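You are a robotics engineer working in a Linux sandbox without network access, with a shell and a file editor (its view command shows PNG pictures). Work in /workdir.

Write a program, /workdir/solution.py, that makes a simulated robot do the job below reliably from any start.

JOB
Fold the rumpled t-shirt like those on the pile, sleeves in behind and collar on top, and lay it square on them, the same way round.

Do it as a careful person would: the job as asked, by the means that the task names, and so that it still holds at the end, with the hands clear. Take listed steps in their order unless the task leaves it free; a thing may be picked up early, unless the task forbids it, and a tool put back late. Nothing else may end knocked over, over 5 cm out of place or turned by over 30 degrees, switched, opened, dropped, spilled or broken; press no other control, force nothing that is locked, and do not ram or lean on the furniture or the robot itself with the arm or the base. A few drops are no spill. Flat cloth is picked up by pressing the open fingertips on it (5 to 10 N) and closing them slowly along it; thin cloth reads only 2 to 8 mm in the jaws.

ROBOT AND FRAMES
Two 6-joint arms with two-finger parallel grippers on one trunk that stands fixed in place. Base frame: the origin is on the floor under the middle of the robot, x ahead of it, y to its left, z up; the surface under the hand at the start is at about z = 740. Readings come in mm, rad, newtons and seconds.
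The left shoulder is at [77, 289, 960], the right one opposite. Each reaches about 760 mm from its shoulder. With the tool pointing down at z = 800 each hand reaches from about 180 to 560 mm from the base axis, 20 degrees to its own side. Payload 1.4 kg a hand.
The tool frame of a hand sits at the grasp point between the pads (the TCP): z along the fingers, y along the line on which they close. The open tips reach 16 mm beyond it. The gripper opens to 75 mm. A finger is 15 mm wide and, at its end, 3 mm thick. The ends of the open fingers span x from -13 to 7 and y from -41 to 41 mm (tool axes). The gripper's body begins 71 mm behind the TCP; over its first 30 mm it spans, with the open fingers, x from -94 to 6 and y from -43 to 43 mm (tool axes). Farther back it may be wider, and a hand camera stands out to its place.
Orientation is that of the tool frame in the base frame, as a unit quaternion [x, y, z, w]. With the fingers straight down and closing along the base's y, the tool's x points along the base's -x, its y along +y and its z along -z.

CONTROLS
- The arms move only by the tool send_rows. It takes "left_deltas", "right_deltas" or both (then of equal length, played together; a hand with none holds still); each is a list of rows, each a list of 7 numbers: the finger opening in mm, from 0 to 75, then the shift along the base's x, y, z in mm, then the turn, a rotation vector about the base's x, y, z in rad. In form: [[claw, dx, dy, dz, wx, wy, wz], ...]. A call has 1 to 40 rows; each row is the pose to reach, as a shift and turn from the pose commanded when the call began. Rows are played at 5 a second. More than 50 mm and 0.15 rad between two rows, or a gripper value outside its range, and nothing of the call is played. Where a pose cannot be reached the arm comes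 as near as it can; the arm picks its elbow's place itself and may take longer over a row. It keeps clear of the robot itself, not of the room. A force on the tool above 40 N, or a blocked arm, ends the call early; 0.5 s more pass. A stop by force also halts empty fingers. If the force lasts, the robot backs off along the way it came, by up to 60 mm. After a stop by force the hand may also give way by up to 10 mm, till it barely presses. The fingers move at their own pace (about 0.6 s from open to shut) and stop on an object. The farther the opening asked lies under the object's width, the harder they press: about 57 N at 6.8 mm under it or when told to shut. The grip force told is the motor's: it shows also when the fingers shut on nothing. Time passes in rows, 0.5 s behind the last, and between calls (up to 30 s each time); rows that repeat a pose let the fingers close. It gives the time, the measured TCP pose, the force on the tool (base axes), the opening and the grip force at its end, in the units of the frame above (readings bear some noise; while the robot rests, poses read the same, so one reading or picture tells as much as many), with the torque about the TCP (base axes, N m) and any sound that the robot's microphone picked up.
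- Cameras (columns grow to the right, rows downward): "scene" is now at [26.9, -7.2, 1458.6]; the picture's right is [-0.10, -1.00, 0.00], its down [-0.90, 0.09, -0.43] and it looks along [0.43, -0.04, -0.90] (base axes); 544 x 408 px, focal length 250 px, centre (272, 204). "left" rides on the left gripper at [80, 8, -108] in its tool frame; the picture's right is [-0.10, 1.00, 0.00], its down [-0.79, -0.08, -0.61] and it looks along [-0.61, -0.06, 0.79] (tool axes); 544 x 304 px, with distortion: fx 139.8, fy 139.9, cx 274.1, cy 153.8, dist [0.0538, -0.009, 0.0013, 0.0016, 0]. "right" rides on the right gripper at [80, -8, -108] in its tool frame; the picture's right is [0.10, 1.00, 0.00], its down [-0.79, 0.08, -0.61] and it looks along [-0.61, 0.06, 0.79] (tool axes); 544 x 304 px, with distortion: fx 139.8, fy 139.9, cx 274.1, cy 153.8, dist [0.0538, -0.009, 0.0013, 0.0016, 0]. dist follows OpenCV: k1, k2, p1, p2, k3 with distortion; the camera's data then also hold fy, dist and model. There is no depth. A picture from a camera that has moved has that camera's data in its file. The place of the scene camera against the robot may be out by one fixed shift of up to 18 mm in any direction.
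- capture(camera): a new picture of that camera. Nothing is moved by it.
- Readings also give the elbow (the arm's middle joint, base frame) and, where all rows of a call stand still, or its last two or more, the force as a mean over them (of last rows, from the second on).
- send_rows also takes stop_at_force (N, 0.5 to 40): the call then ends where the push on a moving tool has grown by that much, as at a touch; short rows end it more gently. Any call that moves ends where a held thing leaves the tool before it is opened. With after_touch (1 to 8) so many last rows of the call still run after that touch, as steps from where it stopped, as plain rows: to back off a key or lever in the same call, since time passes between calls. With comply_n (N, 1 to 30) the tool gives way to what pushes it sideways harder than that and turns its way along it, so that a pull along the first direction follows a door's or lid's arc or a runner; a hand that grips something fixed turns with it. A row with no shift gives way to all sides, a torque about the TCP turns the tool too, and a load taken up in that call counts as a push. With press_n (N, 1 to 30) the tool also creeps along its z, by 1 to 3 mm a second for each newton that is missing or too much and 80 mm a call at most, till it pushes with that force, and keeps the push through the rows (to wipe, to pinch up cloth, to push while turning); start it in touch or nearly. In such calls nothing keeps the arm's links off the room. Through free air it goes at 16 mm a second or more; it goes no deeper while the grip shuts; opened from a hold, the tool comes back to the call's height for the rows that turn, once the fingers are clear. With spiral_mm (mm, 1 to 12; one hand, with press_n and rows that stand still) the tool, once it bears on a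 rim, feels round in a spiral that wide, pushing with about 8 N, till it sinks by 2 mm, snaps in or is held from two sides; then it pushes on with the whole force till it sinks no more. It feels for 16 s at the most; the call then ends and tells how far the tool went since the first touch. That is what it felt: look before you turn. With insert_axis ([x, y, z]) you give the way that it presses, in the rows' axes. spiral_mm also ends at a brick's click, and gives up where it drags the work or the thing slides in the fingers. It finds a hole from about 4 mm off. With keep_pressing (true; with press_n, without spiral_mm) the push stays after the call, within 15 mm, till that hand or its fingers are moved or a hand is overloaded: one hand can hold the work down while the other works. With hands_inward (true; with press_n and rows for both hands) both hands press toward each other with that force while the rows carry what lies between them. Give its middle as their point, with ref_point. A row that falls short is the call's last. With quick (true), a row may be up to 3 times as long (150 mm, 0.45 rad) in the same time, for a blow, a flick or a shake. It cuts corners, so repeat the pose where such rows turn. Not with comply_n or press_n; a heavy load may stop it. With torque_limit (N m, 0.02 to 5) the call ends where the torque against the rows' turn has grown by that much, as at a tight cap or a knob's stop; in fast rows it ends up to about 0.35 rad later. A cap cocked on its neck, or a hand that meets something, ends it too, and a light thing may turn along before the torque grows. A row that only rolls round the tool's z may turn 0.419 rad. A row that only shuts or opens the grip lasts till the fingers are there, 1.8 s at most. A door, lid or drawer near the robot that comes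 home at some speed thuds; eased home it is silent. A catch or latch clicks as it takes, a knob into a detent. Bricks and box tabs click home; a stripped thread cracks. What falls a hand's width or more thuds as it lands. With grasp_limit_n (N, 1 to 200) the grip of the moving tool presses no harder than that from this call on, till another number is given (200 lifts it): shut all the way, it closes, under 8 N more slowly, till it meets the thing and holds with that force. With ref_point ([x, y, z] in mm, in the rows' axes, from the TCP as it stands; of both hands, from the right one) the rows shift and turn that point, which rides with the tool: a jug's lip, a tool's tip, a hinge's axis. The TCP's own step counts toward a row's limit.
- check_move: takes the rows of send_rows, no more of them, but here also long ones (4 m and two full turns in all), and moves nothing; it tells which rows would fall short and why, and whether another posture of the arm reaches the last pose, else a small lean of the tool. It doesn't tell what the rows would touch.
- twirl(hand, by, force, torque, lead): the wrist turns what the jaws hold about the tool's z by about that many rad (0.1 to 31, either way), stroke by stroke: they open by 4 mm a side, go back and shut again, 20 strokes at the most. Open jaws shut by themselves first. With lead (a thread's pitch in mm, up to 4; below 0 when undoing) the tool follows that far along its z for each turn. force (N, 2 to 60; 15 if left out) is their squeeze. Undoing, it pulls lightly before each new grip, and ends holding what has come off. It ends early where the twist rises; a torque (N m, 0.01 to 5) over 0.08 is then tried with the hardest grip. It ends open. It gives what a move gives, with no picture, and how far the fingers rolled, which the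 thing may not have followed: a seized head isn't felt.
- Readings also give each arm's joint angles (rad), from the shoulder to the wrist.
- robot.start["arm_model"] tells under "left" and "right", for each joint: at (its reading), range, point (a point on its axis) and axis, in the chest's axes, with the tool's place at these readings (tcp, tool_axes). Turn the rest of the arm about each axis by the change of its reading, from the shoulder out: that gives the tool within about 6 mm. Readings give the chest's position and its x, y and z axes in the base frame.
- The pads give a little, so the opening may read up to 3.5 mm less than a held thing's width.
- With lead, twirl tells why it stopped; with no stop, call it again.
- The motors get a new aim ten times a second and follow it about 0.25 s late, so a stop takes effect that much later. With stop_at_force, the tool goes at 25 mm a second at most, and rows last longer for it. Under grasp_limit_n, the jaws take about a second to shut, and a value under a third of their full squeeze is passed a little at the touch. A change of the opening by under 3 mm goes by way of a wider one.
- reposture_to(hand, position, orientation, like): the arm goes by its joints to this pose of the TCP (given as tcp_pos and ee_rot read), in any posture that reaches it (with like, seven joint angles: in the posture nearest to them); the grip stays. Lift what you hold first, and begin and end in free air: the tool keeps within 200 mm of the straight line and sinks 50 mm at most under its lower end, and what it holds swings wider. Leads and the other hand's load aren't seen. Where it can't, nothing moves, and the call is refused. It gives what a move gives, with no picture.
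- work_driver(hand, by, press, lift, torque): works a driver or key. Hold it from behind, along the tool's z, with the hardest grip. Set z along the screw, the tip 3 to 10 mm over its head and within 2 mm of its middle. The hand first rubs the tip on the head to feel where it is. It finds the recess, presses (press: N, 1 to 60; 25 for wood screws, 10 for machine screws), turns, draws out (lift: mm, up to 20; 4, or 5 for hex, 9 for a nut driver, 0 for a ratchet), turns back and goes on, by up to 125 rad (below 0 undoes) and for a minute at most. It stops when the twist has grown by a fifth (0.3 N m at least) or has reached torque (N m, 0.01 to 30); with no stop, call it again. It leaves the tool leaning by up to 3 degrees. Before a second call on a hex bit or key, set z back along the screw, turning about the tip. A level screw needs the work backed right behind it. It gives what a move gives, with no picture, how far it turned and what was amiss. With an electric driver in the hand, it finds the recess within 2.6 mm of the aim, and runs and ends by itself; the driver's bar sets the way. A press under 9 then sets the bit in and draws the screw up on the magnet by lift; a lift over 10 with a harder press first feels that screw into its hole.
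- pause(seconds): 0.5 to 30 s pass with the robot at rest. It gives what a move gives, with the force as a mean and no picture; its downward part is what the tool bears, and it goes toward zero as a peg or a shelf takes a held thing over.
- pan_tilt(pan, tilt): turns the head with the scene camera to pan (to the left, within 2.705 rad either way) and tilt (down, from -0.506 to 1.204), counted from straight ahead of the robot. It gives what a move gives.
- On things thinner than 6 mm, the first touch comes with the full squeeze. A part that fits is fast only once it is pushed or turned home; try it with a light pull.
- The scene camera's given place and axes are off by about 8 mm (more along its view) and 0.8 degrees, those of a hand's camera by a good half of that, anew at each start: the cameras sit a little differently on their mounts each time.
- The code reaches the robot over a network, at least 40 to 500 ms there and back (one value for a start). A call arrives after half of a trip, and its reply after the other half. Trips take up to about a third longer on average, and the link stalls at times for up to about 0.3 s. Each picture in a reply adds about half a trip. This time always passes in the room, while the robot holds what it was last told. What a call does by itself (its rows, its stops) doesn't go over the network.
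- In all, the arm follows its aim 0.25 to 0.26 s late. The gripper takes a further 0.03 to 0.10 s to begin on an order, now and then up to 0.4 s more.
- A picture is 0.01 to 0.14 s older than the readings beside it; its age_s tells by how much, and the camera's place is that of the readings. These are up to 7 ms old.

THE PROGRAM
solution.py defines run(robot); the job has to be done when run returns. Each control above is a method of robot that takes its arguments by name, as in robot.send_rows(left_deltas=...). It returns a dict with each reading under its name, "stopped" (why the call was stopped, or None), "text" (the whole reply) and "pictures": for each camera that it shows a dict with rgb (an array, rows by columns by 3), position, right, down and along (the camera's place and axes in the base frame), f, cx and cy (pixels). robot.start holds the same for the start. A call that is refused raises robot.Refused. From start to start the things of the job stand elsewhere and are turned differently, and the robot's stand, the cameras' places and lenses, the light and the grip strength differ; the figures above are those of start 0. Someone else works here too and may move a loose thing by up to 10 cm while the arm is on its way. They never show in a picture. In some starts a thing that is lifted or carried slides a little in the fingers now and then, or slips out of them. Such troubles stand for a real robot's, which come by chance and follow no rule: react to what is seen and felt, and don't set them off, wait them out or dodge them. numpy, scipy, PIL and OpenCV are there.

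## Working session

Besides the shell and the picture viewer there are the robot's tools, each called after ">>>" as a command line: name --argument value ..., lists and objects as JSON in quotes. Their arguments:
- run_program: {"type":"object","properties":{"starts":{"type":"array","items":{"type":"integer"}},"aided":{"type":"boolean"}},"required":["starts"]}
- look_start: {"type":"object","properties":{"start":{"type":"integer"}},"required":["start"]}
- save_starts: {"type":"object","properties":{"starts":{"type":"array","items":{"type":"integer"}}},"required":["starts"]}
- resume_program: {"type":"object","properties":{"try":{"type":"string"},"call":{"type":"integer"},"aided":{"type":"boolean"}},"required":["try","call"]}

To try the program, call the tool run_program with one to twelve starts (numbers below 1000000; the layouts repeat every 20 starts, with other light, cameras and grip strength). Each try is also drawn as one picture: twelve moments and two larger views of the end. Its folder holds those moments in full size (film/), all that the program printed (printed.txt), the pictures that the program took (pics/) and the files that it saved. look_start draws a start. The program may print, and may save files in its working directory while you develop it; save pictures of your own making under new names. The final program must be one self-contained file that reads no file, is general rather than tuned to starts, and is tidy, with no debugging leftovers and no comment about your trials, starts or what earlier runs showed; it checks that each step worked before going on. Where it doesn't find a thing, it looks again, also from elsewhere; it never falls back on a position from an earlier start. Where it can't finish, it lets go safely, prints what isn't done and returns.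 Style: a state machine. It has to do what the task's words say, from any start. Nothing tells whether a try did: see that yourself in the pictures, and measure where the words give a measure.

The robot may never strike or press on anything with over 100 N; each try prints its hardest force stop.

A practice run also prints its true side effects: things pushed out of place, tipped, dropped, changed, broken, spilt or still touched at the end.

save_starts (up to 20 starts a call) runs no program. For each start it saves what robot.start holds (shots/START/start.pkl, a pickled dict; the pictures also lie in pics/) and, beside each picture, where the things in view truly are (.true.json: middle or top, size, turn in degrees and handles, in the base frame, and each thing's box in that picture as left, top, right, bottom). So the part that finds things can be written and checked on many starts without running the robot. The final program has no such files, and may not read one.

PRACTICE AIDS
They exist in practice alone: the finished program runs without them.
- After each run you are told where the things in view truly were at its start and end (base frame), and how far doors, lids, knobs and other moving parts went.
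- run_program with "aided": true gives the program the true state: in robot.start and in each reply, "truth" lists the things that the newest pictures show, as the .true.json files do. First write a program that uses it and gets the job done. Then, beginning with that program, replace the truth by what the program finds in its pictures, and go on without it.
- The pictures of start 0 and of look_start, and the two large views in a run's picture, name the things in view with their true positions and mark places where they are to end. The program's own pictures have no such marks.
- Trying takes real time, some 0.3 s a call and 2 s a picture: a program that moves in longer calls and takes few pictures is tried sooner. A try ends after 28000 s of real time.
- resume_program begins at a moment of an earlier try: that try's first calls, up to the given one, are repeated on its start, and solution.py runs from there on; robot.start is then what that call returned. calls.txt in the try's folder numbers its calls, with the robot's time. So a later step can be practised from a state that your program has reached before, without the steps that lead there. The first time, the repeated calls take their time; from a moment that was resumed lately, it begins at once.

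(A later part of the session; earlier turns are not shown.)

```bash
cd /workdir && cat dev/arms.py dev/sight.py
```

```text
import math
from dataclasses import dataclass, replace
from itertools import product

import cv2
import numpy as np
from scipy.ndimage import gaussian_filter1d, map_coordinates, maximum_filter1d
from scipy.optimize import least_squares
from scipy.spatial.transform import Rotation

HANDS = ("left", "right")
SIDE = {"left": 1.0, "right": -1.0}
TABLE_Z = 740.0

# ---------------------------------------------------------------- arms

SHOULDER_Z = 960.0
UPPER_ARM, FOREARM, FOREARM_BEND = 264.0, 252.24, 0.2402
ARM_LENGTH = 775.0
TIP = np.array([-3.0, 0.0, 16.0])  # middle of the fingertips in the tool frame
JOINT_RANGE = np.array([[-2.58, 3.02], [-1.535, 2.059], [0.40, 3.054],
                        [-1.535, 1.535], [0.035, 3.106], [-2.059, 2.059]])


def unit(v):
    v = np.asarray(v, float)
    return v / max(np.linalg.norm(v), 1e-9)


def heading(v):
    return math.atan2(v[1], v[0])


def toward(angle):
    return np.array([math.cos(angle), math.sin(angle)])


def wrap(angle):
    return (angle + math.pi) % (2 * math.pi) - math.pi


def at(xy, height):
    """The point at this height over the table."""
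    return np.array([xy[0], xy[1], TABLE_Z + height])


def spin(vector):
    return cv2.Rodrigues(np.asarray(vector, float))[0]


def spin_of(matrix):
    return Rotation.from_matrix(matrix).as_rotvec()


def arm_foot(hand):
    return np.array([60.0, 300.0 * SIDE[hand]])


def bearing(hand, point):
    return heading(np.asarray(point[:2]) - arm_foot(hand))


def tool_axes(yaw, tilt=0.0, lean=0.0):
    """Fingers down and turned by yaw, their tips then raised by tilt toward the heading lean."""
    c, s = math.cos(yaw), math.sin(yaw)
    upright = np.array([[-c, -s, 0], [-s, c, 0], [0, 0, -1.0]])
    return spin([tilt * math.sin(lean), -tilt * math.cos(lean), 0]) @ upright


def yaw_of(axes):
    tilt, lean = math.acos(np.clip(-axes[2, 2], -1, 1)), heading(axes[:, 2])
    return heading(-spin([-tilt * math.sin(lean), tilt * math.cos(lean), 0]) @ axes[:, 0])


def joint_angles(hand, tip, axes):
    """Inverse kinematics; out of reach, the elbow's angle runs on under its range."""
    x, z = axes[:, 0], axes[:, 2]
    wrist = tip - 182.3 * z - 41.0 * x - [*arm_foot(hand), SHOULDER_Z]
    swing = heading(wrist)
    out = np.array([math.cos(swing), math.sin(swing), 0])
    pitch = math.atan2(-z[2], z @ out)
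    r = wrist @ out - 20 - 74 * math.cos(pitch)
    h = wrist[2] + 74 * math.sin(pitch)
    beyond = max(0.0, math.hypot(r, h) - (UPPER_ARM + FOREARM - 0.01))
    d = max(math.hypot(r, h) - beyond, 20.0)
    shoulder = math.pi / 2 - math.atan2(h, r) - math.acos((UPPER_ARM**2 + d * d - FOREARM**2) / (2 * UPPER_ARM * d))
    elbow = FOREARM_BEND + math.acos((d * d - UPPER_ARM**2 - FOREARM**2) / (2 * UPPER_ARM * FOREARM))
    unrolled = -math.sin(pitch) * out - [0, 0, math.cos(pitch)]
    roll = math.atan2(-unrolled @ axes[:, 1], unrolled @ x)
    aside = math.asin(np.clip(z[1] * out[0] - z[0] * out[1], -1, 1))
    return np.array([-SIDE[hand] * swing, shoulder, elbow - beyond / 100, pitch - shoulder - elbow + math.pi / 2,
                     math.pi / 2 + SIDE[hand] * aside, -SIDE[hand] * roll])


def slack(hand, tip, axes):
    """How far the arm is from the ends of its joints, the roll aside; under 0 it cannot take the pose."""
    q = joint_angles(hand, tip, axes)
    room = np.minimum(q - JOINT_RANGE[:, 0], JOINT_RANGE[:, 1] - q)
    return min(room[0], room[1], room[2] / 3, room[3], room[4])


def least_tilt(hand, tip, axes_for, tilts, wanted=0.15):
    """The first of the tilts that leaves the wanted slack, else the one that leaves most."""
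    rooms = []
    for i, tilt in enumerate(tilts):
        rooms.append(slack(hand, tip, axes_for(tilt)))
        if rooms[-1] >= wanted:
            return tilt if i == 0 else float(np.interp(wanted, rooms[-2:], tilts[i - 1:i + 1]))
    return tilts[int(np.argmax(rooms))]


def within_roll(hand, tip, yaw):
    """The nearest yaw that the wrist can roll to."""
    return bearing(hand, tip) + float(np.clip(wrap(yaw - bearing(hand, tip)), -1.85, 1.85))


def easy_axes(hand, tip, yaw):
    """The tool as upright as the arm comfortably allows, leaning in the plane of the arm."""
    yaw = within_roll(hand, tip, yaw)
    radius = np.linalg.norm(tip[:2] - arm_foot(hand))
    lean = bearing(hand, tip)
    for _ in range(3):
        lean = bearing(hand, tip) + math.asin(41.0 * math.sin(yaw - lean) / max(radius, 60.0))
    least = min(np.interp(tip[2], [950, 1100, 1300, 1410, 1540], [0, 0.6, 1.5, 2.0, 2.3]), (radius - 100) / 110)
    tilts = -np.arange(0, 0.5, 0.08) if radius < 300 and tip[2] < 900 else np.arange(least, least + 1.6, 0.08)
    return tool_axes(yaw, least_tilt(hand, tip, lambda t: tool_axes(yaw, t, lean), tilts), lean)


def leaning_axes(hand, tip, yaw, lean, least=0.0):
    """The tool leaning as nearly toward the heading lean as the arm allows."""
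    for share in np.linspace(1, 0.2, 5):
        way = bearing(hand, tip) + share * wrap(lean - bearing(hand, tip))
        axes = tool_axes(yaw, least_tilt(hand, tip, lambda t: tool_axes(yaw, t, way), np.arange(least, 1.7, 0.08)), way)
        if slack(hand, tip, axes) > 0.1 and abs(joint_angles(hand, tip, axes)[5]) < 1.9:
            return axes
    return easy_axes(hand, tip, yaw)


def level_axes(hand, tip, yaw, least=0.0):
    """The tool as upright as the arm allows with both fingertips at one height."""
    yaw = within_roll(hand, tip, yaw)
    way = 1.0 if math.cos(yaw - bearing(hand, tip)) >= 0 else -1.0
    tilt = least_tilt(hand, tip, lambda t: tool_axes(yaw, t, yaw), way * np.arange(least, 0.81, 0.08))
    return tool_axes(yaw, tilt, yaw)


def within_reach(tips):
    """Both hands' raised fingertips, drawn toward the robot together as far as the arms' length asks."""
    beyond = max(np.linalg.norm(tips[h] - [*arm_foot(h), SHOULDER_Z]) for h in HANDS) - ARM_LENGTH
    return within_reach({h: tips[h] - [beyond + 1, 0, 0] for h in HANDS}) if beyond > 0 and tips["left"][0] > 250 else tips


@dataclass
class Aim:
    """Where a hand is to go; what is None stays as it is."""
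    tip: object = None
    yaw: float = None
    grip: float = None
    axes: object = None


class Arms:
    """Moves both hands by their fingertips and keeps track of what was commanded."""

    def __init__(self, robot, reading):
        self.robot, self.reading = robot, reading
        self.tcp, self.turn, self.grip = {}, {}, {}
        for hand in HANDS:
            self.adopt(hand)
            self.grip[hand] = 0.0 if self.opening(hand) < 12 else min(75.0, self.opening(hand))

    def felt(self, hand):
        return np.array(self.reading[hand + "_tcp_pos"]), Rotation.from_quat(self.reading[hand + "_ee_rot"]).as_matrix()

    def adopt(self, hand):
        self.tcp[hand], self.turn[hand] = self.felt(hand)

    def tip(self, hand):
        return self.tcp[hand] + self.turn[hand] @ TIP

    def felt_tip(self, hand):
        tcp, axes = self.felt(hand)
        return tcp + axes @ TIP

    def opening(self, hand):
        return self.reading[hand + "_opening"]

    @staticmethod
    def leg(hand, start, aim):
        """The way from a (tip, axes, grip) to an aim, as a function of the share gone."""
        tip0, axes0, grip0 = start
        grip1 = grip0 if aim.grip is None else aim.grip
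        if aim.tip is None and aim.yaw is None and aim.axes is None:
            return lambda t: (tip0, axes0, grip0 + t * (grip1 - grip0))
        tip1 = tip0 if aim.tip is None else np.asarray(aim.tip, float)
        yaw0 = yaw_of(axes0)
        yaw1 = yaw_of(aim.axes) if aim.axes is not None else yaw0 if aim.yaw is None else aim.yaw
        yaw0, yaw1 = (bearing(hand, p) + wrap(y - bearing(hand, p)) for p, y in ((tip0, yaw0), (tip1, yaw1)))
        off0 = spin_of(axes0 @ easy_axes(hand, tip0, yaw0).T)
        off1 = np.zeros(3) if aim.axes is None else spin_of(aim.axes @ easy_axes(hand, tip1, yaw1).T)

        def pose(t):
            tip = tip0 + t * (tip1 - tip0)
            easy, off = easy_axes(hand, tip, yaw0 + t * (yaw1 - yaw0)), off0 + t * (off1 - off0)
            share = least_tilt(hand, tip, lambda k: spin(k * off) @ easy, np.linspace(1, 0, 6), wanted=0.03)
            return tip, spin(share * off) @ easy, grip0 + t * (grip1 - grip0)

        return pose

    def plan(self, steps, speed, stride):
        """Rows that lead through the steps, evenly paced and within the limits of a row."""
        hands = [h for h in HANDS if any(h in step for step in steps)]
        rows = [{h: (self.tip(h), self.turn[h], self.grip[h]) for h in hands}]
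        shares = np.linspace(0, 1, 13)
        for step in steps:
            legs = {h: self.leg(h, rows[-1][h], step.get(h, Aim())) for h in hands}
            cost = np.full(len(shares) - 1, step.get("rows", 1) / (len(shares) - 1))
            for hand, leg in legs.items():
                poses = [leg(t) for t in shares]
                joints = np.array([joint_angles(hand, *pose[:2]) for pose in poses])
                for i, (a, b) in enumerate(zip(poses, poses[1:])):
                    cost[i] = max(cost[i], np.linalg.norm(b[0] - a[0]) / (0.2 * step.get("speed", speed)),
                                  np.linalg.norm(spin_of(b[1] @ a[1].T)) / (0.135 * stride),
                                  np.abs(joints[i + 1] - joints[i]).max() / (0.3 * stride))
            total = np.concatenate([[0], np.cumsum(cost)])
            for t in np.interp(np.linspace(0, total[-1], math.ceil(total[-1] - 1e-6) + 1)[1:], total, shares):
                rows += self.split(rows[-1], {h: leg(t) for h, leg in legs.items()}, stride)
        return rows[1:]

    @staticmethod
    def split(a, b, stride):
        """Row b, led up to by more rows if it lies too far from row a."""
        turns = {h: spin_of(b[h][1] @ a[h][1].T) for h in a}
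        n = max(math.ceil(max(np.linalg.norm(turns[h]) / 0.148, np.linalg.norm(b[h][0] - a[h][0]) / 47, 1) / stride) for h in a)
        return [{h: (a[h][0] + k / n * (b[h][0] - a[h][0]), spin(k / n * turns[h]) @ a[h][1], b[h][2]) for h in a}
                for k in range(1, n + 1)]

    def send(self, rows, **options):
        deltas = {h + "_deltas": [[float(v) for v in (grip, *(tip - axes @ TIP - self.tcp[h]),
                                                      *spin_of(axes @ self.turn[h].T))]
                                  for tip, axes, grip in (row[h] for row in rows)] for h in rows[0]}
        self.reading = self.robot.send_rows(**deltas, **options)
        for hand, (tip, axes, grip) in rows[-1].items():
            self.tcp[hand], self.turn[hand] = tip - axes @ TIP, axes
            fell_short = hand + " hand out of reach" in self.reading["text"]
            if self.reading["stopped"] or np.linalg.norm(self.felt_tip(hand) - tip) > (12 if fell_short else 45):
                self.adopt(hand)
            if not self.reading["stopped"]:
                self.grip[hand] = grip
        return not self.reading["stopped"] and all(np.linalg.norm(self.tip(h) - rows[-1][h][0]) < 30 for h in rows[-1])

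    def move(self, *steps, speed=220.0, **options):
        """Goes through the steps, each a dict of an Aim per hand and maybe its own "speed" or least "rows"."""
        rows = self.plan(steps, speed, 3 if options.get("quick") else 1)
        return all(self.send(rows[k:k + 40], **options) for k in range(0, len(rows), 40))



# ---------------------------------------------------------------- sight

CELL = 2.0  # mm per cell of a plan view
PLAN_LOW, PLAN_HIGH = np.array([100.0, -900.0]), np.array([1000.0, 900.0])
PLAN = np.stack(np.meshgrid(*(np.arange(a, b, CELL) for a, b in zip(PLAN_LOW, PLAN_HIGH)), indexing="ij"), -1)

# The open fingers as the left hand's camera sees them against the tool's y-z plane
FINGER_OUTLINES = np.array([[[-64, -40], [-54, -18], [-48, 0], [-45.5, 24], [-42.5, 24], [-35, 0], [-27, -40]],
                            [[30, -40], [34, 0], [40, 25], [44.5, 25], [48, 0], [52, -20], [62, -40]]])


def across(v):
    """The vector turned a quarter to the left."""
    v = np.asarray(v, float)
    return np.stack([-v[..., 1], v[..., 0]], -1)


def disc(radius):
    return cv2.getStructuringElement(cv2.MORPH_ELLIPSE, (2 * round(radius) + 1,) * 2)


def sample(plan, points):
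    cells = (np.asarray(points, float) - PLAN_LOW) / CELL
    return map_coordinates(plan, cells.reshape(-1, 2).T, float, order=1, mode="nearest").reshape(cells.shape[:-1])


def depth_in(mask):
    """For each cell how far it lies inside the mask, in mm; outside it is negative."""
    inside, outside = (cv2.distanceTransform(np.uint8(m), cv2.DIST_L2, cv2.DIST_MASK_PRECISE) for m in (mask, ~mask))
    return cv2.GaussianBlur(CELL * np.where(mask, inside - 0.5, 0.5 - outside), (0, 0), 1.0)


def filled(polygon):
    cells = np.int32(np.round(16 * (np.asarray(polygon) - PLAN_LOW)[:, ::-1] / CELL))
    return cv2.fillPoly(np.zeros(PLAN.shape[:2], np.uint8), [cells], 1, shift=4) > 0


def outlines(mask, least_area):
    """The outlines in a plan view, anticlockwise from above, the largest first."""
    found = cv2.findContours(np.uint8(mask), cv2.RETR_EXTERNAL, cv2.CHAIN_APPROX_NONE)[0]
    found = sorted((c for c in found if cv2.contourArea(c) * CELL**2 > least_area), key=cv2.contourArea, reverse=True)
    return [PLAN_LOW + CELL * c[:, 0, ::-1] for c in found]


class Picture:
    """A camera's picture, with what is cloth and what is bare table in it."""

    def __init__(self, data):
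        self.rgb = np.asarray(data["rgb"])
        self.place = np.array(data["position"], float)
        self.axes = np.array([data["right"], data["down"], data["along"]], float).T
        self.lens = np.array([[data["f"], 0, data["cx"] - 0.5], [0, data.get("fy", data["f"]), data["cy"] - 0.5], [0, 0, 1]])
        self.distortion = np.array(data.get("dist", np.zeros(5)), float)
        colour = cv2.GaussianBlur(np.float32(self.rgb), (0, 0), 0.7) + 8
        tint = np.log(colour[..., 2] / colour[..., 0])
        bluish = (tint > 0.15) & (colour[..., 2] > 60)
        self.tint = tint - (np.median(tint[bluish]) if bluish.sum() > 200 else 0.4)  # 0 on cloth, -0.9 on wood
        self.light = colour.mean(axis=2)
        sure = cv2.morphologyEx(np.uint8(self.tint > -0.25), cv2.MORPH_OPEN, np.ones((2, 2)))
        self.cloth = np.where(cv2.dilate(sure, disc(3)), self.tint + 0.5, -0.4).astype(np.float32)

    def rays(self, pixels):
        flat = cv2.undistortPoints(np.float64(pixels).reshape(-1, 1, 2), self.lens, self.distortion)[:, 0]
        return np.column_stack([flat, np.ones(len(flat))]) @ self.axes.T

    def pixels(self, points):
        seen = np.float64((points - self.place) @ self.axes).reshape(-1, 3)
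        found = cv2.projectPoints(seen, np.zeros(3), np.zeros(3), self.lens, self.distortion)[0]
        return found.reshape(*np.shape(points)[:-1], 2)

    def plan(self, image, height, beyond=0):
        """An image of the scene camera as seen from straight above, true for things at this height."""
        seen = (np.dstack([PLAN, np.full(PLAN.shape[:2], TABLE_Z + height)]) - self.place) @ self.axes @ self.lens.T
        pixels = np.float32(seen[..., :2] / np.maximum(seen[..., 2:], 1.0))
        return cv2.remap(image, pixels, None, cv2.INTER_LINEAR, borderValue=beyond)

    def cloth_at(self, height):
        return self.plan(self.cloth, height, -1) > 0

    def cloth_edges(self):
        """The pixels where cloth ends on bare table, and for each a pixel just outside."""
        found = cv2.findContours(np.uint8(self.cloth > 0), cv2.RETR_EXTERNAL, cv2.CHAIN_APPROX_NONE)[0]
        edges, outside = [np.zeros((0, 2))], [np.zeros((0, 2))]
        for line in (np.float64(c[:, 0]) for c in found if len(c) > 60):
            along = np.roll(line, -3, 0) - np.roll(line, 3, 0)
            out = across(along) / np.maximum(np.linalg.norm(along, axis=1, keepdims=True), 1)
            tint, light = (map_coordinates(m, (line + 5 * out).T[::-1], order=1) for m in (self.tint, self.light))
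            bare = (tint < -0.68) & (light > 65)
            edges.append((line + 0.5 * out)[bare])
            outside.append((line + 2 * out)[bare])
        return np.vstack(edges), np.vstack(outside)


def hit(origin, rays, height):
    """Where rays come down to a height over the table."""
    return origin[:2] + rays[:, :2] * ((origin[2] - TABLE_Z - height) / np.maximum(-rays[:, 2:], 1e-3))


def mount_error(picture, hand, tcp, axes):
    """How far a hand's camera sits from its given place, in tool axes, told from the outline of the open fingers."""
    edge, outward = [], []
    for corners in FINGER_OUTLINES:
        for a, b in zip(corners, corners[1:]):
            edge += [a + t * (b - a) for t in np.linspace(0.1, 0.9, 4)]
            outward += [unit(across(b - a))] * 4
    edge, outward = (np.insert(np.array(p) * [SIDE[hand], 1], 0, 0, axis=1) @ axes.T for p in (edge, outward))
    bright = np.log(cv2.GaussianBlur(np.float32(picture.rgb), (0, 0), 0.7).max(axis=2) + 8)

    def contrast(shifts):
        points = tcp + edge - (shifts @ axes.T)[:, None]
        outer, inner = (map_coordinates(bright, picture.pixels(points + way * outward).T[::-1], order=1) for way in (1, -1))
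        return np.tanh(3 * (outer - inner)).mean(axis=0)

    best = np.zeros(3)
    for steps in (np.arange(-12, 13, 2.0), np.arange(-2, 2.1, 0.5)):
        shifts = best + np.array(list(product(steps, repeat=3)))
        best = shifts[np.argmax(contrast(shifts))]
    return best if contrast(best[None])[0] > 0.3 else np.zeros(3)


def hand_offset(picture, tip, depth, guess, heights=(4.0, 4.0)):
    """Matches the cloth's edges in a hand's picture with a plan view; heights are of the near and the far edges.

    Gives how far the fingertips lie, in that view, from where they are read, the inverse covariance of that,
    and the share of the edges that match.
    """
    nothing = guess, np.zeros((2, 2)), 0.0
    edges, outside = (p[::3] for p in picture.cloth_edges())
    if len(edges) < 12:
        return nothing
    rays = picture.rays(edges)
    out = hit(picture.place, picture.rays(outside), 0) - hit(picture.place, rays, 0)
    slope = np.sum(out * rays[:, :2], axis=1) / np.maximum(np.linalg.norm(out, axis=1), 1e-6) / -rays[:, 2]
    height = np.where(slope < 0, *heights)[:, None]
    points = hit(picture.place, rays, height)
    away = np.linalg.norm(points - tip[:2], axis=1)
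    near = (away < 230) & (sample(depth, points + guess) > -55)
    if near.sum() < 12:
        return nothing
    rays, height, doubt = rays[near], height[near], (2.5 + away / 50 + np.maximum(10 * slope, -3 * slope))[near]

    def misses(p):
        turn = spin(p[3:])
        return sample(depth, hit(tip + p[:3] + turn @ (picture.place - tip), rays @ turn.T, height)) / doubt

    def costs(p):
        miss = misses(p)
        return np.concatenate([0.6 * miss / (1 + (miss / 2) ** 2) ** 0.25, (p - first) / [14, 14, 3, 0.04, 0.04, 0.04]])

    first = np.concatenate([guess, np.zeros(4)])
    fit = least_squares(costs, first, x_scale=[5, 5, 5, 0.03, 0.03, 0.03], max_nfev=25)
    sureness = np.linalg.inv(np.linalg.inv(fit.jac.T @ fit.jac)[:2, :2]) - np.eye(2) / 14.5**2
    return fit.x[:2], sureness, float(np.mean(np.abs(misses(fit.x)) < 1.5))
```

```bash
cd /workdir && cat dev/shapes.py dev/dbg.py dev/e.py dev/mk.sh
```

```text
class Offsets:
    """Learns, from the hand cameras, how far a hand lies in the scene camera's plan view from where it is read."""

    SPREAD = np.array([20, 20] + [0.015] * 4 + [4, 4, 5, 5] * 2)  # the camera's shift and skew, each arm's own errors

    def __init__(self):
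        self.sightings, self.errors = [], np.zeros(len(self.SPREAD))

    def effects(self, hand, point):
        out = toward(bearing(hand, point))
        arm = np.column_stack([np.eye(2), out, across(out)])
        skew = np.kron(np.eye(2), np.asarray(point[:2]) - [450, 0])
        return np.hstack([np.eye(2), skew, *(arm * (h == hand) for h in HANDS)]) * self.SPREAD

    def add(self, hand, point, offset, sureness):
        weight = np.linalg.inv(np.linalg.inv(sureness) + 5.0**2 * np.eye(2))
        self.sightings.append((self.effects(hand, point), offset, weight))
        for _ in range(20):
            normal, pull = np.eye(len(self.errors)), np.zeros(len(self.errors))
            for effects, seen, weight in self.sightings:
                miss = seen - effects @ self.errors
                trusted = weight / (1 + miss @ weight @ miss / 4)
                normal += effects.T @ trusted @ effects
                pull += effects.T @ trusted @ seen
            self.errors = np.linalg.solve(normal, pull)

    def get(self, hand, point):
        return self.effects(hand, point) @ self.errors


# ---------------------------------------------------------------- shapes

SHIRT_WIDTH, SHIRT_LENGTH = 478.0, 678.0
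NECK_HALF, NECK_DEPTH = 84.0, 24.0  # of the neckline between the collar's tips
PILE_WIDTH, PILE_LENGTH, PILE_HEIGHT = 286.0, 372.0, 39.0
PACKET_HEIGHT = PILE_HEIGHT + 26
PRINT_BACK = 43.0  # how far the print of a folded shirt lies behind its middle


@dataclass
class Box:
    """A rectangle on the table; its length lies along the heading yaw."""
    centre: np.ndarray
    yaw: float
    length: float
    width: float

    def point(self, ahead, left):
        return self.centre + ahead * toward(self.yaw) + left * across(toward(self.yaw))

    def local(self, points):
        return (points - self.centre) @ np.array([toward(self.yaw), across(toward(self.yaw))]).T

    def corners(self, margin=0.0):
        return np.array([self.point(a * (self.length / 2 + margin), b * (self.width / 2 + margin))
                         for a, b in ((1, 1), (-1, 1), (-1, -1), (1, -1))])


def fit_box(outline, yaw):
    """The rectangle that runs along most of an outline, its length nearest to the heading yaw."""
    turned = math.radians(cv2.minAreaRect(np.float32(outline))[2])
    yaw += wrap(4 * (turned - yaw)) / 4
    rough = Box(outline.mean(axis=0), yaw, 0, 0)
    low, high = np.percentile(rough.local(outline), [7, 93], axis=0)

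    def misses(p):
        return (np.abs(Box(p[:2], *p[2:]).local(outline)) - p[3:] / 2).max(axis=1)

    p = least_squares(misses, [*rough.point(*(low + high) / 2), yaw, *(high - low)],
                      loss="cauchy", f_scale=6.0, x_scale=[1, 1, 0.005, 1, 1]).x
    return Box(p[:2], *p[2:])


def evenly(outline):
    """The outline with a point for each mm."""
    closed = gaussian_filter1d(outline, 1.0, axis=0, mode="wrap")[[*range(len(outline)), 0]]
    way = np.concatenate([[0], np.cumsum(np.linalg.norm(np.diff(closed, axis=0), axis=1))])
    return np.column_stack([np.interp(np.arange(way[-1]), way, c) for c in closed.T])


def fit_line(points):
    """A point on the line, its direction from the first point to the last, and how far the points stray."""
    middle = points.mean(axis=0)
    direction = np.linalg.svd(points - middle, full_matrices=False)[2][0]
    direction *= np.sign(direction @ (points[-1] - points[0]))
    return middle, direction, float(np.std((points - middle) @ across(direction)))


def crossing(p, d, q, e):
    return p + d * ((q - p) @ across(e)) / (d @ across(e))


@dataclass
class Side:
    """A side of the shirt: its hem corner and the directions up the side seam and into the cloth."""
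    corner: np.ndarray
    up: np.ndarray
    inward: np.ndarray
    stray: float
    beyond: np.ndarray  # the outline from the corner on, up the seam and round the sleeve


def find_sides(outline):
    """The square corners of an outline from which a straight edge as long as a side seam starts, straightest first."""
    line, sides = evenly(outline), []
    before, after = line - np.roll(line, 35, 0), np.roll(line, -35, 0) - line
    bend = np.arctan2(np.sum(across(before) * after, axis=1), np.sum(before * after, axis=1))
    for i in np.flatnonzero((bend > 1.0) & (bend == maximum_filter1d(bend, 71, mode="wrap"))):
        for way in (1, -1):
            path = line[(i + way * np.arange(len(line))) % len(line)]
            hem, foot, seam = fit_line(path[-8:-50:-1]), fit_line(path[8:80]), fit_line(path[10:310])
            if abs(hem[1] @ foot[1]) < 0.45:
                sides.append(Side(crossing(*hem[:2], *foot[:2]), seam[1], way * across(seam[1]), seam[2], path))
    return sorted(sides, key=lambda side: side.stray)


def find_print(picture, height, within):
    """The middle of the orange block printed on the chest, if it shows inside this outline."""
    ink = np.clip(-picture.plan(picture.tint, height), 0, 1) * (depth_in(filled(within)) > 8)
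    blurred = cv2.GaussianBlur(np.float32(ink), (0, 0), 15 / CELL)
    if blurred.max() < 0.27:
        return None
    near = np.linalg.norm(PLAN - PLAN.reshape(-1, 2)[blurred.argmax()], axis=2) < 50
    block = np.clip(ink - 0.8 * blurred.max(), 0, 0.4 * blurred.max()) * near
    return np.average(PLAN.reshape(-1, 2), axis=0, weights=block.ravel())


def footprint(picture, height):
    """The plan view of what stands this high, free of what its height adds in a slanting view."""
    both = picture.cloth_at(height - 5) & picture.cloth_at(5)
    return cv2.morphologyEx(np.uint8(both), cv2.MORPH_OPEN, disc(6)) > 0


def find_pile(picture, shirt=None):
    """The top shirt of the pile, heading toward its collar; the loose shirt's outline helps where the two touch."""
    found = outlines(footprint(picture, PILE_HEIGHT), 50000)
    if shirt is not None:
        found += outlines(footprint(picture, PILE_HEIGHT) & (depth_in(filled(shirt)) < -10), 50000)
    for outline in found:
        box = max((fit_box(outline, yaw) for yaw in (0, math.pi / 2)), key=lambda b: b.length)
        beyond = (np.abs(box.local(outline)) - [box.length / 2, box.width / 2]).max()
        if abs(box.length - 342) > 30 or abs(box.width - 275) > 30 or beyond > 30:
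            continue
        middle = find_print(picture, PILE_HEIGHT, box.corners(-30))
        if middle is not None:
            yaw = wrap(box.yaw + math.pi * (box.local(middle)[0] > 0))
            return Box(middle + PRINT_BACK * toward(yaw), yaw, PILE_LENGTH, PILE_WIDTH)
    return None


def find_shirt(picture, pile):
    """The outline of the cloth that lies beside the pile."""
    corners = pile.corners(20)
    shadows = hit(picture.place, np.array([at(c, PILE_HEIGHT) for c in corners]) - picture.place, 4)
    hidden = filled(cv2.convexHull(np.float32([*corners, *shadows]))[:, 0])
    found = outlines(picture.cloth_at(4) & ~hidden, 15000)
    return found[0] if found else None


def way_out(depth, start, direction):
    """How far it is from a point in a shape to its edge."""
    return float(np.argmax(sample(depth, start + np.arange(600)[:, None] * direction) < 0))


def rear_edge(depth, inside, yaw, half_width):
    """The straight edge behind a point in a shape, as a frame that heads into the shape, and how far it strays."""
    starts = [Box(inside, yaw, 0, 0).point(0, left) for left in np.linspace(-half_width, half_width, 17)]
    middle, along, stray = fit_line(np.array([p - way_out(depth, p, -toward(yaw)) * toward(yaw) for p in starts]))
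    return Box(middle, heading(-across(along)), 0, 0), stray


def hem_spots(shirt):
    """Where to pinch the two corners of the hem: the foot of the straightest seam and the corner a hem's length on."""
    sides = find_sides(shirt)
    for side in sides[:1]:
        hem = side.beyond[::-1]
        for other in sides:
            if abs(np.argmin(np.linalg.norm(hem - other.corner, axis=1)) - SHIRT_WIDTH) < 60:
                spots = [s.beyond[0] + 32 * unit(s.beyond[40] + s.beyond[-40] - 2 * s.beyond[0]) for s in (side, other)]
                return dict(zip(HANDS, sorted(spots, key=lambda p: -p[1])))
    return None


def waist_spots(shirt):
    """Where to pinch the two seams of a shirt spread with its hem toward the robot, to fold it to the pile's length."""
    depth = depth_in(filled(shirt))
    near = shirt[shirt[:, 0] < shirt[:, 0].min() + 250]
    hem, stray = rear_edge(depth, (near.min(axis=0) + near.max(axis=0)) / 2, 0.0, 175)
    waist, left = hem.point(V.get('waist', 276), 0), across(toward(hem.yaw))
    seams = {hand: way_out(depth, waist, SIDE[hand] * left) for hand in HANDS}
    print('waist', hem.centre, round(hem.yaw, 2), round(stray, 1), seams)  # DEV
    if stray > 15 or abs(hem.yaw) > 0.3 or min(seams.values()) < 160 or not 380 < sum(seams.values()) < 580:
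        return None
    return {hand: waist + SIDE[hand] * (min(seams[hand], SHIRT_WIDTH / 2) - V.get('inset', 22)) * left for hand in HANDS}


def find_collar(outline):
    """The collar at the front end of an outline: the middle between its tips, its slant and how far the edge strays."""
    lefts, span = np.arange(-170, 171, 2.0), np.arange(-106, 107, 2.0)
    edge = np.array([outline[np.abs(outline[:, 1] - left) < 2, 0].max(initial=0) for left in lefts])
    shape = np.minimum(NECK_DEPTH * ((span / NECK_HALF) ** 2 - 1), 0.46 * (NECK_HALF - np.abs(span)))
    fits = []
    for left in np.arange(-64, 65, 2.0):
        rest = np.interp(left + span, lefts, edge) - shape
        slant, ahead = np.polyfit(span, rest, 1)
        fits.append((np.array([ahead, left]), slant, np.std(rest - slant * span)))
    return min(fits, key=lambda fit: fit[2] + 8 * abs(fit[1]))


@dataclass
class Halved:
    """A shirt folded once, print up: a frame on its fold behind the print, and where its collar lies in that frame."""
    fold: Box
    collar: np.ndarray
    chest: float  # from the print to the collar, the shorter for a ridge between them
    stray: float


def find_halved(picture, shirt, yaw):
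    depth, middle = depth_in(filled(shirt)), find_print(picture, 8, shirt)
    if middle is None:
        return None
    fold, stray = rear_edge(depth, middle - 40 * toward(yaw), yaw, 130)
    ahead, left = fold.local(middle)
    fold.centre = fold.point(0, left)
    collar, slant, collar_stray = find_collar(fold.local(shirt))
    print('halved', fold.centre, round(fold.yaw, 2), 'stray', round(stray, 1), 'print', int(ahead), 'collar', collar, round(slant, 2), round(collar_stray, 1), 'chest', int(collar[0] - ahead), 'seams', [way_out(depth, fold.point(50, 0), s * across(toward(fold.yaw))) for s in (1, -1)])  # DEV
    return Halved(fold, collar, collar[0] - ahead, collar_stray) if stray < 10 and abs(wrap(fold.yaw - yaw)) < 0.3 else None


@dataclass
class Packet:
    """How the folded shirt lies on the pile, in the pile's frame."""
    far: np.ndarray  # how far its left edge lies beyond the pile's, near the fold and near the shoulder
    beyond: np.ndarray  # how far anything lies beyond the pile's collar end, left side, fold and right side
    creases: float
    shift: np.ndarray  # of its print from that of the shirt below, None if it does not show


def stack_outline(picture, near):
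    found = outlines(footprint(picture, PACKET_HEIGHT), 30000)
    return min(found, key=lambda outline: np.linalg.norm(outline.mean(axis=0) - near), default=None)


def find_packet(picture, pile):
    outline = stack_outline(picture, pile.centre)
    if outline is None:
        return None
    middle = find_print(picture, PACKET_HEIGHT, Box(pile.point(-PRINT_BACK, 0), pile.yaw, 220, 220).corners())
    edge, half = pile.local(outline), np.array([pile.length, pile.width]) / 2
    far = [np.mean([edge[np.abs(edge[:, 0] - ahead - step) < 5, 1].max(initial=0) for step in (-25, 0, 25)])
           for ahead in (-110, 80)]
    shade = cv2.GaussianBlur(picture.plan(np.log(picture.light), PACKET_HEIGHT), (0, 0), 3 / CELL)
    slope = np.hypot(*np.gradient(shade)) / CELL
    plain = filled(Box(pile.point(-25, 15), pile.yaw, 270, 200).corners())
    plain &= ~filled(Box(pile.point(12 - PRINT_BACK, 0) if middle is None else middle + 12 * toward(pile.yaw), pile.yaw, 135, 150).corners())
    plain &= depth_in(picture.plan(picture.tint, PACKET_HEIGHT) > -0.3) > 14
    creases = float(np.sqrt(np.mean(slope[plain] ** 2)) * 1000) if plain.any() else math.inf
    return Packet(far - half[1], np.ravel([edge.max(axis=0) - half, -edge.min(axis=0) - half]), creases,
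                  None if middle is None else pile.local(middle) + [PRINT_BACK, 0])


def find_stack(picture, expected):
    """The pile with the folded shirt on it, as a frame at the middle of that shirt's print."""
    outline = stack_outline(picture, expected.centre)
    if outline is None:
        return None
    box = fit_box(outline, expected.yaw)
    middle = find_print(picture, PACKET_HEIGHT, box.corners(-25))
    return replace(box, centre=box.point(-35, 0) if middle is None else middle)


# ---------------------------------------------------------------- sliding the pile

PILE_GYRATION = 18800.0  # mm²: a push that passes the middle at a distance d bends its way by d / this per mm


@dataclass
class Stroke:
    """A push on the pile's left (1) or right (-1) side, so far ahead of its middle and so far off square."""
    side: int
    ahead: float
    slant: float
    way: float

    def pile_after(self, pile, share=1.0):
        push = self.slant - self.side * math.pi / 2
        turn = across([self.ahead, self.side * pile.width / 2]) @ toward(push) * self.way * share / PILE_GYRATION
        chord = self.way * share * np.sinc(turn / 2 / math.pi)
        return replace(pile, centre=pile.centre + chord * toward(pile.yaw + push + turn / 2), yaw=pile.yaw + turn)

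    def finger(self, pile, share, gap):
        """Where the finger is, gap off the pile's side, and the heading that this side faces."""
        pile = self.pile_after(pile, share)
        return pile.point(self.ahead, self.side * (pile.width / 2 + gap)), pile.yaw + self.side * math.pi / 2

    def lack_of_room(self, pile):
        """By how much the finger would come too near to the robot, and too far from it."""
        path = np.array([self.finger(pile, share, gap)[0] for share, gap in ((0, 40), (0.35, 0), (0.7, 0), (1, 10))])
        away = np.linalg.norm(path - arm_foot("right"), axis=1)
        return np.maximum([255 - path[:, 0].min(), 235 - away.min(), (away.max() - (550 if self.side > 0 else 600)) / 2], 0)


def plan_stroke(pile, goal):
    """The first of the one or two strokes that bring the pile nearest to the goal."""
    def misses(p, sides):
        moved, lacks = pile, []
        for stroke in (Stroke(side, *p[3 * i:3 * i + 3]) for i, side in enumerate(sides)):
            lacks += [*stroke.lack_of_room(moved), 0.02 * stroke.ahead, 25 * stroke.slant, 0.03 * stroke.way]
            moved = stroke.pile_after(moved)
        return np.array([*(moved.centre - goal.centre), 150 * wrap(moved.yaw - goal.yaw), *lacks])

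    plans = []
    for sides in ((1,), (-1,), (1, -1), (-1, 1)):
        limits = [[-160, -0.42, 5] * len(sides), [140, 0.42, 330] * len(sides)]
        if len(sides) == 2 and sides[0] * pile.local(goal.centre)[1] > 0:
            limits[1][2] = 70
        fit = least_squares(misses, [0, 0, 50] * len(sides), bounds=limits, x_scale=[50, 0.2, 50] * len(sides),
                            args=(sides,), max_nfev=40)
        plans.append((np.linalg.norm(fit.fun) + 14 * len(sides), Stroke(sides[0], *fit.x[:3])))
    return min(plans, key=lambda plan: plan[0])[1]
import time
T0 = time.time()
np.set_printoptions(precision=1, suppress=True, linewidth=200)
SIG = np.array([[317.2, 103.4, 963.5, 307.9, -128.8, 987.9], [304.5, 138.2, 997.9, 311.2, -127.4, 963.7], [319.5, 98.1, 963.7, 300.6, -145.6, 1005.0], [307.1, 130.4, 963.4, 317.5, -104.7, 963.4], [257.9, 93.8, 1014.8, 300.7, -145.7, 985.7], [320.5, 101.1, 963.2, 343.8, -194.7, 963.2], [262.8, 78.8, 1001.2, 350.6, -182.3, 963.4], [255.1, 97.1, 1017.7, 314.6, -115.6, 963.0], [302.7, 144.1, 963.1, 257.3, -94.1, 1018.6], [306.3, 133.7, 963.1, 266.2, -59.6, 963.3], [283.3, 177.3, 998.0, 272.1, -25.4, 963.6], [256.2, 94.2, 1009.5, 339.1, -203.3, 963.1], [353.1, 179.0, 963.4, 319.6, -100.5, 963.4], [310.6, 122.2, 998.7, 249.1, -111.6, 1025.0], [324.3, 87.0, 963.3, 302.3, -141.6, 963.5], [272.0, 40.4, 963.1, 293.7, -265.2, 1009.1], [317.0, 107.1, 985.0, 292.1, -161.6, 985.8], [316.4, 114.2, 962.8, 314.2, -116.4, 963.3], [321.1, 95.9, 963.2, 300.9, -145.5, 1003.3], [315.4, 110.0, 963.4, 312.1, -120.2, 963.4]])
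def layout(robot): return int(np.argmin(np.linalg.norm(SIG - (robot.start['left_tcp_pos'] + robot.start['right_tcp_pos']), axis=1)))
import builtins, os
def print(*a):
    if os.environ.get('MOCK'): builtins.print(*a)
    else:
        with open('log.txt', 'a') as f: builtins.print(*a, file=f)


def balls(hand, tip, axes):
    q=joint_angles(hand,tip,axes);out=np.array([*toward(-SIDE[hand]*q[0]),0]);up=np.array([0,0,1.])
    sh=np.array([*arm_foot(hand),SHOULDER_Z])+20*out;el=sh+UPPER_ARM*(math.sin(q[1])*out+math.cos(q[1])*up)
    pitch=q[3]+q[1]+q[2]-math.pi/2;w=tip-182.3*axes[:,2]-41*axes[:,0];pj=w-74*(math.cos(pitch)*out-math.sin(pitch)*up)
    T=lambda *v:tip+axes@(np.array(v,float)-TIP)
    return np.array([sh,(sh+el)/2,el,(el+pj)/2,(el+3*pj)/4,pj,w,T(-44,0,-125),T(-44,0,-85),T(90,0,-112),T(-15,0,-35)])
RAD=np.array([65,55,70,55,55,60,65,55,62,38,40.])
class Bot(Arms):
    def show(s, tag='', hands=HANDS):
        for h in hands:
            print(tag, h[0], np.int_(s.tip(h)), 'err', np.int_(s.felt_tip(h) - s.tip(h)), 'F', np.int_(s.reading[h + '_ft_force']), 'open', s.reading[h + '_opening'], s.reading[h + '_gripper_force'])
    def send(s, rows, **kw):
        for h in rows[0]:
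            last = joint_angles(h, s.tip(h), s.turn[h])
            for r in rows:
                q = joint_angles(h, *r[h][:2]); m = slack(h, *r[h][:2])
                if m < 0: print('  unreachable', h, r[h][0], round(m, 2), np.degrees(q))
                elif np.abs(q - last).max() > 0.36: print('  JUMP', h, r[h][0], np.degrees(q - last))
                last = q
        if len(rows[0]) == 2:
            G = np.array([np.linalg.norm(balls('left', *r['left'][:2])[:, None] - balls('right', *r['right'][:2]), axis=2) - RAD[:, None] - RAD for r in rows])
            i = np.unravel_index(G.argmin(), G.shape)
            if G.min() < 25: print('  GAP', int(G.min()), np.array(i), rows[i[0]]['left'][0], rows[i[0]]['right'][0])
        for h in rows[0]:
            low = min(balls(h, *r[h][:2])[9, 2] for r in rows) - 30
            if low < 785: print('  CAMLOW', h, int(low), rows[-1][h][0])
        ok = super().send(rows, **kw)
        extra = [l for l in s.reading['text'].split('\n') if not l.startswith(('time_s', 'left_', 'right_', 'chest', 'head', 'left joints', 'right joints', 'stops so far'))]
        if extra: print('  NOTE', extra)
        if not ok: s.show('stop')
        return ok
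    def told(s, cam, r):
        s.truth = next((t for t in r.get('truth', []) if 'neck' in t), None)
        if cam == 'scene' and not s.truth: print('  pic')
        for t in r.get('truth', []):
            if 'neck' in t and cam == 'scene': print('  truth', np.int_(t['own_corners']).tolist(), 'neck', np.int_(t['neck']).tolist(), 'top', t['top_z'])
        P = sorted([t for t in r.get('truth', []) if 'neck' not in t], key=lambda t: -t['centre'][2])
        if P: print('  PILE', [(np.int_(t['centre']).tolist(), t['yaw'] + 90) for t in P])
V = {}
def variant(robot):
    v = layout(robot) % 12
    V.update(twist=[0, 0.12][v % 2], ru=[139, 152][v // 2 % 2], iron=[0, 10, 20][v % 3], opr=[75, 62][v // 6])
    print('VAR', V)
cd /workdir; cat dev/arms.py dev/sight.py dev/shapes.py dev/dbg.py dev/e.py dev/job.py > solution.py; MOCK=1 python3 dev/mock.py "$@" > /tmp/mock.txt 2>&1; grep -E "unreach|JUMP|FAST|TIME|Error|line|FAIL|GAP|CAMLOW" /tmp/mock.txt | awk '!s[$0]++' | head -40; date
```

```bash
cd /workdir && cat dev/t_w.py; echo ------; cat dev/lib.py; echo ------; cat dev/mock.py; echo -----; cat dev/sum.sh dev/stage.py dev/lay.py; grep -n "def waist_spots" -A22 runs/021_start0/solution.py; ls dev runs | head -150
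```

```text
from lib import *
import io,contextlib
rows=[]
for run in sys.argv[1:]:
  H={d:(p,T,pile) for d,p,T,pile in stages(run,'halved')}
  for d,p,T,pile in stages(run,'waist'):
    if d not in H: continue
    v=Picture(load(p));shirt=find_shirt(v,pile);depth=depth_in(filled(shirt))
    near = shirt[shirt[:, 0] < shirt[:, 0].min() + 250]
    hem, stray = rear_edge(depth, (near.min(axis=0) + near.max(axis=0)) / 2, 0.0, 175)
    hull = cv2.convexHull(np.float32(shirt))[:, 0]
    chest = cv2.intersectConvexConvex(hull - np.float32([15, 0]), np.float32(Box(hem.point(425, 0), hem.yaw, 140, 220).corners()))[1]
    m=find_print(v,4,chest[:,0]);pr=hem.local(m);far=way_out(depth,m-40*toward(hem.yaw),toward(hem.yaw))-40
    log=open(f'/workdir/runs/{d}/log.txt').read();w=log[log.index('\nwaist'):].split('\n')
    ahead=276 if run>='022' else num(w[1])[6]
    reg=[num(l)[2:4] for l in w if l.startswith('  reg')][:2];cl=[num(l)[:2] for l in w if l.startswith('closed')][:2]
    pin=hem.local(np.add(reg,cl))[:,0]
    p2,T2,pile2=H[d];v2=Picture(load(p2))
    with contextlib.redirect_stdout(io.StringIO()): h=find_halved(v2,find_shirt(v2,pile2),-1.35)
    out=h.collar[0]-h.chest;D=toward(h.fold.yaw);dn=(np.array(T2[12:14])-T2[3:5])@D
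    band=(T[0]+T[3])/2+np.mean(reg,axis=0)[0]-hem.centre[0]
    print(d,'ahead',int(ahead),'pinch',pin,'print',pr,'far',far,'band',int(band),'-> print',int(out),'L',int(h.collar[0]),'neck-hemR',int(dn))
    rows.append([pin.mean(),pr[0],min(far,60),band,run=='019',run=='021',1,out,dn])
A=np.array(rows,float)
for y in (7,8):
  for cols in ([],[0],[0,1],[0,1,2],[0,1,2,3]):
    c=cols+[4,5,6];x=np.linalg.lstsq(A[:,c],A[:,y],rcond=None)[0];print(y,cols,np.round(x,2).tolist(),np.std(A[:,c]@x-A[:,y]))
------
import sys,os;sys.path.insert(0,'/workdir/dev');os.environ['MOCK']='1'
from vis import *
import re
exec(''.join(open(f'/workdir/dev/{n}.py').read() for n in 'arms sight shapes dbg'.split()))
num=lambda s:[float(x) for x in re.findall(r'-?\d+\.?\d*',s.replace('float64',''))]
def stages(run,what):
    for d in sorted(glob.glob(f'/workdir/runs/{run}_*'),key=lambda p:int(p.split('start')[-1])):
        ps=sorted(glob.glob(d+'/pics/*_scene.png'));i=0;T=E=None
        for l in open(d+'/log.txt'):
            if l.startswith(('  truth','  pic')): i+=1;T=num(l)
            if l.startswith('LOOK'): E=num(l)[:3]
            if l.startswith(what): yield os.path.basename(d),ps[i],T,Box(np.array(E[:2]),E[2],372,286)
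------
# replays the scene pictures of an earlier run by state, to check reach, jumps and gaps
import os,pickle,json,sys,importlib.util,glob,numpy as np
sys.path.insert(0,'/workdir/dev')
from vis import load
from scipy.spatial.transform import Rotation as R
class Robot:
    class Refused(Exception): pass
    def __init__(s,k):
        s.start=pickle.load(open(f'/workdir/shots/{k}/start.pkl','rb'));s.t=0;s.now=dict(s.start);s.S=sorted(glob.glob(f'/workdir/runs/017_start{k}/pics/*scene.png'));s.n={}
    def send_rows(s,**k):
        for h in('left','right'):
            if h+'_deltas' in k:
                a=np.array([[0]*7]+k[h+'_deltas']);d=np.linalg.norm(np.diff(a[:,1:4],axis=0),axis=1).max();n=len(a)-1
                if d>(150 if k.get('quick') else 50): print('TOO FAST',d)
                s.now[h+'_tcp_pos']=list(s.now[h+'_tcp_pos']+a[-1,1:4]);s.now[h+'_ee_rot']=list((R.from_rotvec(a[-1,4:])*R.from_quat(s.now[h+'_ee_rot'])).as_quat());s.now[h+'_opening']=max(5,a[-1,0])
        s.t+=n*0.2+0.5
        return {**s.now,'time_s':round(s.t,1)}
    def capture(s,camera):
        if camera!='scene': return s.now
        f=sys._getframe()
        while f.f_back.f_code.co_name!='run': f=f.f_back
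        st=f.f_code.co_name;i=s.n[st]=s.n.get(st,-1)+1
        L=dict(survey=[1],spread=[1,4],halve=[4,6],fetch_pile=[8],take_up=[8],lay_on_pile=[-2],inspect=[-2],return_pile=[-1,1]).get(st,[-2])
        return {**s.now,'pictures':{'scene':load(s.S[L[min(i,len(L)-1)]])}}
    def __getattr__(s,n): return lambda **k:s.now
for k in sys.argv[1:]:
    sp=importlib.util.spec_from_file_location('s','/workdir/solution.py');m=importlib.util.module_from_spec(sp);sys.modules['s']=m;sp.loader.exec_module(m)
    look=m.Skills.look
    def look2(s):
        p=s.pile;look(s)
        if sys._getframe(1).f_code.co_name=='fetch_pile':
            s.pile=p
    m.Skills.look=look2;lay=m.Job.lay_on_pile
    def lay_on_pile(s):
        if os.environ.get('P'): x,y,a=eval(os.environ['P']);s.pile=m.Box(np.array([x,y],float),a,372,286)
        return lay(s)
    m.Job.lay_on_pile=lay_on_pile
    r=Robot(int(k));m.run(r);print('TIME',r.t)
-----
for d in $(ls -d /workdir/runs/$1_* | sort -V); do echo -n "${d##*start}: "; grep -E "$2" $d/log.txt | sed -E 's/(\.[0-9]{2})[0-9]+/\1/g; s/np.float64//g; s/array//g; s/ +/ /g' | cut -c1-${3:-170} | paste -s -d'|'; done; date
# stage.py RUN what [-k starts]: plan views of the picture taken at a stage (by the PIC lines of the log)
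import sys;sys.path.insert(0,'/workdir/dev')
from vis import *
import re
run,what=sys.argv[1:3];ks=sys.argv[3].split(',') if len(sys.argv)>3 else None;ims=[]
for d in sorted(glob.glob(f'/workdir/runs/{run}_*'),key=lambda p:int(p.split('start')[-1])):
    if ks and d.split('start')[-1] not in ks: continue
    ps=sorted(glob.glob(d+'/pics/*_scene.png'));i=0;hits=[]
    for l in open(d+'/log.txt'):
        if l.startswith('  truth') or l.startswith('  pic'): i+=1
        if l.startswith(what): hits.append(i)
    r,z,s={'waist':((150,950,-350,450),742,0.44),'halved':((150,850,-200,500),745,0.5)}.get(what,((240,780,-610,-70),800,0.65))
    for i in hits if len(sys.argv)>4 else hits[-1:]:
        im=ortho(load(ps[i]),z=z,xr=r[:2],yr=r[2:],s=s);cv2.putText(im,os.path.basename(d)+' '+os.path.basename(ps[i])[:3],(30,im.shape[0]-5),0,0.5,(0,255,255));ims.append(im)
cv2.imwrite(f'/workdir/view/{what}.png',tile(ims,4))
import sys,re,glob,numpy as np
np.set_printoptions(precision=0,suppress=True)
num=lambda s:[float(x) for x in re.findall(r'-?\d+\.?\d*',s.replace('float64',''))]
for d in sorted(glob.glob(f'/workdir/runs/{sys.argv[1]}_*'),key=lambda p:int(p.split('start')[-1])):
    P=None
    for l in open(d+'/log.txt'):
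        if l.startswith('  PILE'): P=num(l)[:4];B=num(l)[4:8]
        if l.startswith('LOOK'): E=num(l)[:3]
        if l.startswith('  truth'): T=num(l)
        if P is None: continue
        a=np.radians(P[3]);R=np.array([[np.cos(a),np.sin(a)],[-np.sin(a),np.cos(a)]]);loc=lambda p:R@(np.array(p[:2])-P[:2])
        if l.startswith('laid l'): n=num(l);L=loc(np.add(n[:2],n[3:5]))
        if l.startswith('laid r'): n=num(l);Rr=loc(np.add(n[:2],n[3:5]))
        if l.startswith(('PACKET','FINAL')):
            print(d.split('start')[-1].ljust(2),l[:5],'z',int(P[2]),'est',loc(E),round(np.degrees(E[2])-P[3]),'L',L,'R',Rr,'neck',loc(T[12:14]),'hem',loc(T[0:2]),loc(T[3:5]),'slv',loc(T[6:8]),loc(T[9:11]),'top',int(T[15]),np.array(num(l)))
596:def waist_spots(picture, shirt):
597-    """Where to pinch the two seams of a shirt spread with its hem toward the robot, to fold it to the pile's length."""
598-    depth = depth_in(filled(shirt))
599-    near = shirt[shirt[:, 0] < shirt[:, 0].min() + 250]
600-    hem, stray = rear_edge(depth, (near.min(axis=0) + near.max(axis=0)) / 2, 0.0, 175)
601-    hull = cv2.convexHull(np.float32(shirt))[:, 0]
602-    chest = cv2.intersectConvexConvex(hull - np.float32([15, 0]), np.float32(Box(hem.point(425, 0), hem.yaw, 140, 220).corners()))[1]
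603-    middle = None if chest is None else find_print(picture, 4, chest[:, 0])
604-    ahead = 278.0 if middle is None else np.clip(hem.local(middle)[0] - V.get('waist', 145), 255, 300)
605-    waist, left = hem.point(ahead, 0), across(toward(hem.yaw))
606-    seams = {hand: way_out(depth, waist, SIDE[hand] * left) for hand in HANDS}
607-    print('waist', hem.centre, round(hem.yaw, 2), round(stray, 1), seams, int(ahead), None if middle is None else hem.local(middle))  # DEV
608-    if stray > 15 or abs(hem.yaw) > 0.3 or min(seams.values()) < 160 or not 380 < sum(seams.values()) < 580:
609-        return None
610-    return {hand: waist + SIDE[hand] * (min(seams[hand], SHIRT_WIDTH / 2) - V.get('inset', 22)) * left for hand in HANDS}
611-
612-
613-def find_halved(picture, shirt, yaw):
614-    """A shirt folded once, print up: a frame in the middle of its fold, as long as the shirt's upper half."""
615-    depth, middle = depth_in(filled(shirt)), find_print(picture, 8, shirt)
616-    if middle is None:
617-        return None
618-    fold, stray = rear_edge(depth, middle - 40 * toward(yaw), yaw, 130)
dev:
arms.py
dbg.py
e.py
e007.py
e014.py
e015.py
e017.py
job.py
job018.py
job019.py
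job020.py
job022.py
kin.py
last.py
lay.py
lib.py
lib0.py
mk.sh
mock.py
ops.py
ops014.py
ops017.py
shapes.py
shapes017.py
shapes018.py
sheet.py
sight.py
sight017.py
stage.py
sum.sh
t_9.py
t_col.py
t_fing.py
t_heap.py
t_pile.py
t_pr.py
t_reg.py
t_side.py
t_w.py
vis.py

runs:
002_start0
003_start0
004_start0
005_start0
005_start3
005_start6
005_start7
006_start0
006_start13
006_start2
006_start3
006_start5
006_start6
006_start9
007_start0
007_start1
007_start11
007_start12
007_start14
007_start16
007_start17
007_start18
007_start2
007_start4
007_start7
007_start8
008_start20
008_start21
008_start22
008_start23
008_start24
008_start25
008_start26
008_start27
008_start28
008_start29
008_start30
008_start31
009_start32
009_start33
009_start34
009_start35
009_start36
009_start37
009_start38
009_start39
010_start0
010_start1
010_start2
010_start3
010_start4
010_start5
011_start0
011_start1
011_start10
011_start11
011_start2
011_start3
011_start4
011_start5
011_start6
011_start7
011_start8
011_start9
012_start0
012_start2
012_start3
012_start5
013_start0
013_start1
013_start10
013_start11
013_start2
013_start3
013_start4
013_start5
013_start6
013_start7
013_start8
013_start9
014_start0
014_start1
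014_start10
014_start11
014_start14
014_start16
014_start17
014_start18
014_start3
014_start7
014_start8
014_start9
015_start0
015_start1
015_start10
015_start11
015_start14
015_start16
015_start17
015_start3
015_start6
015_start7
015_start8
015_start9
016_start1
016_start11
016_start14
```

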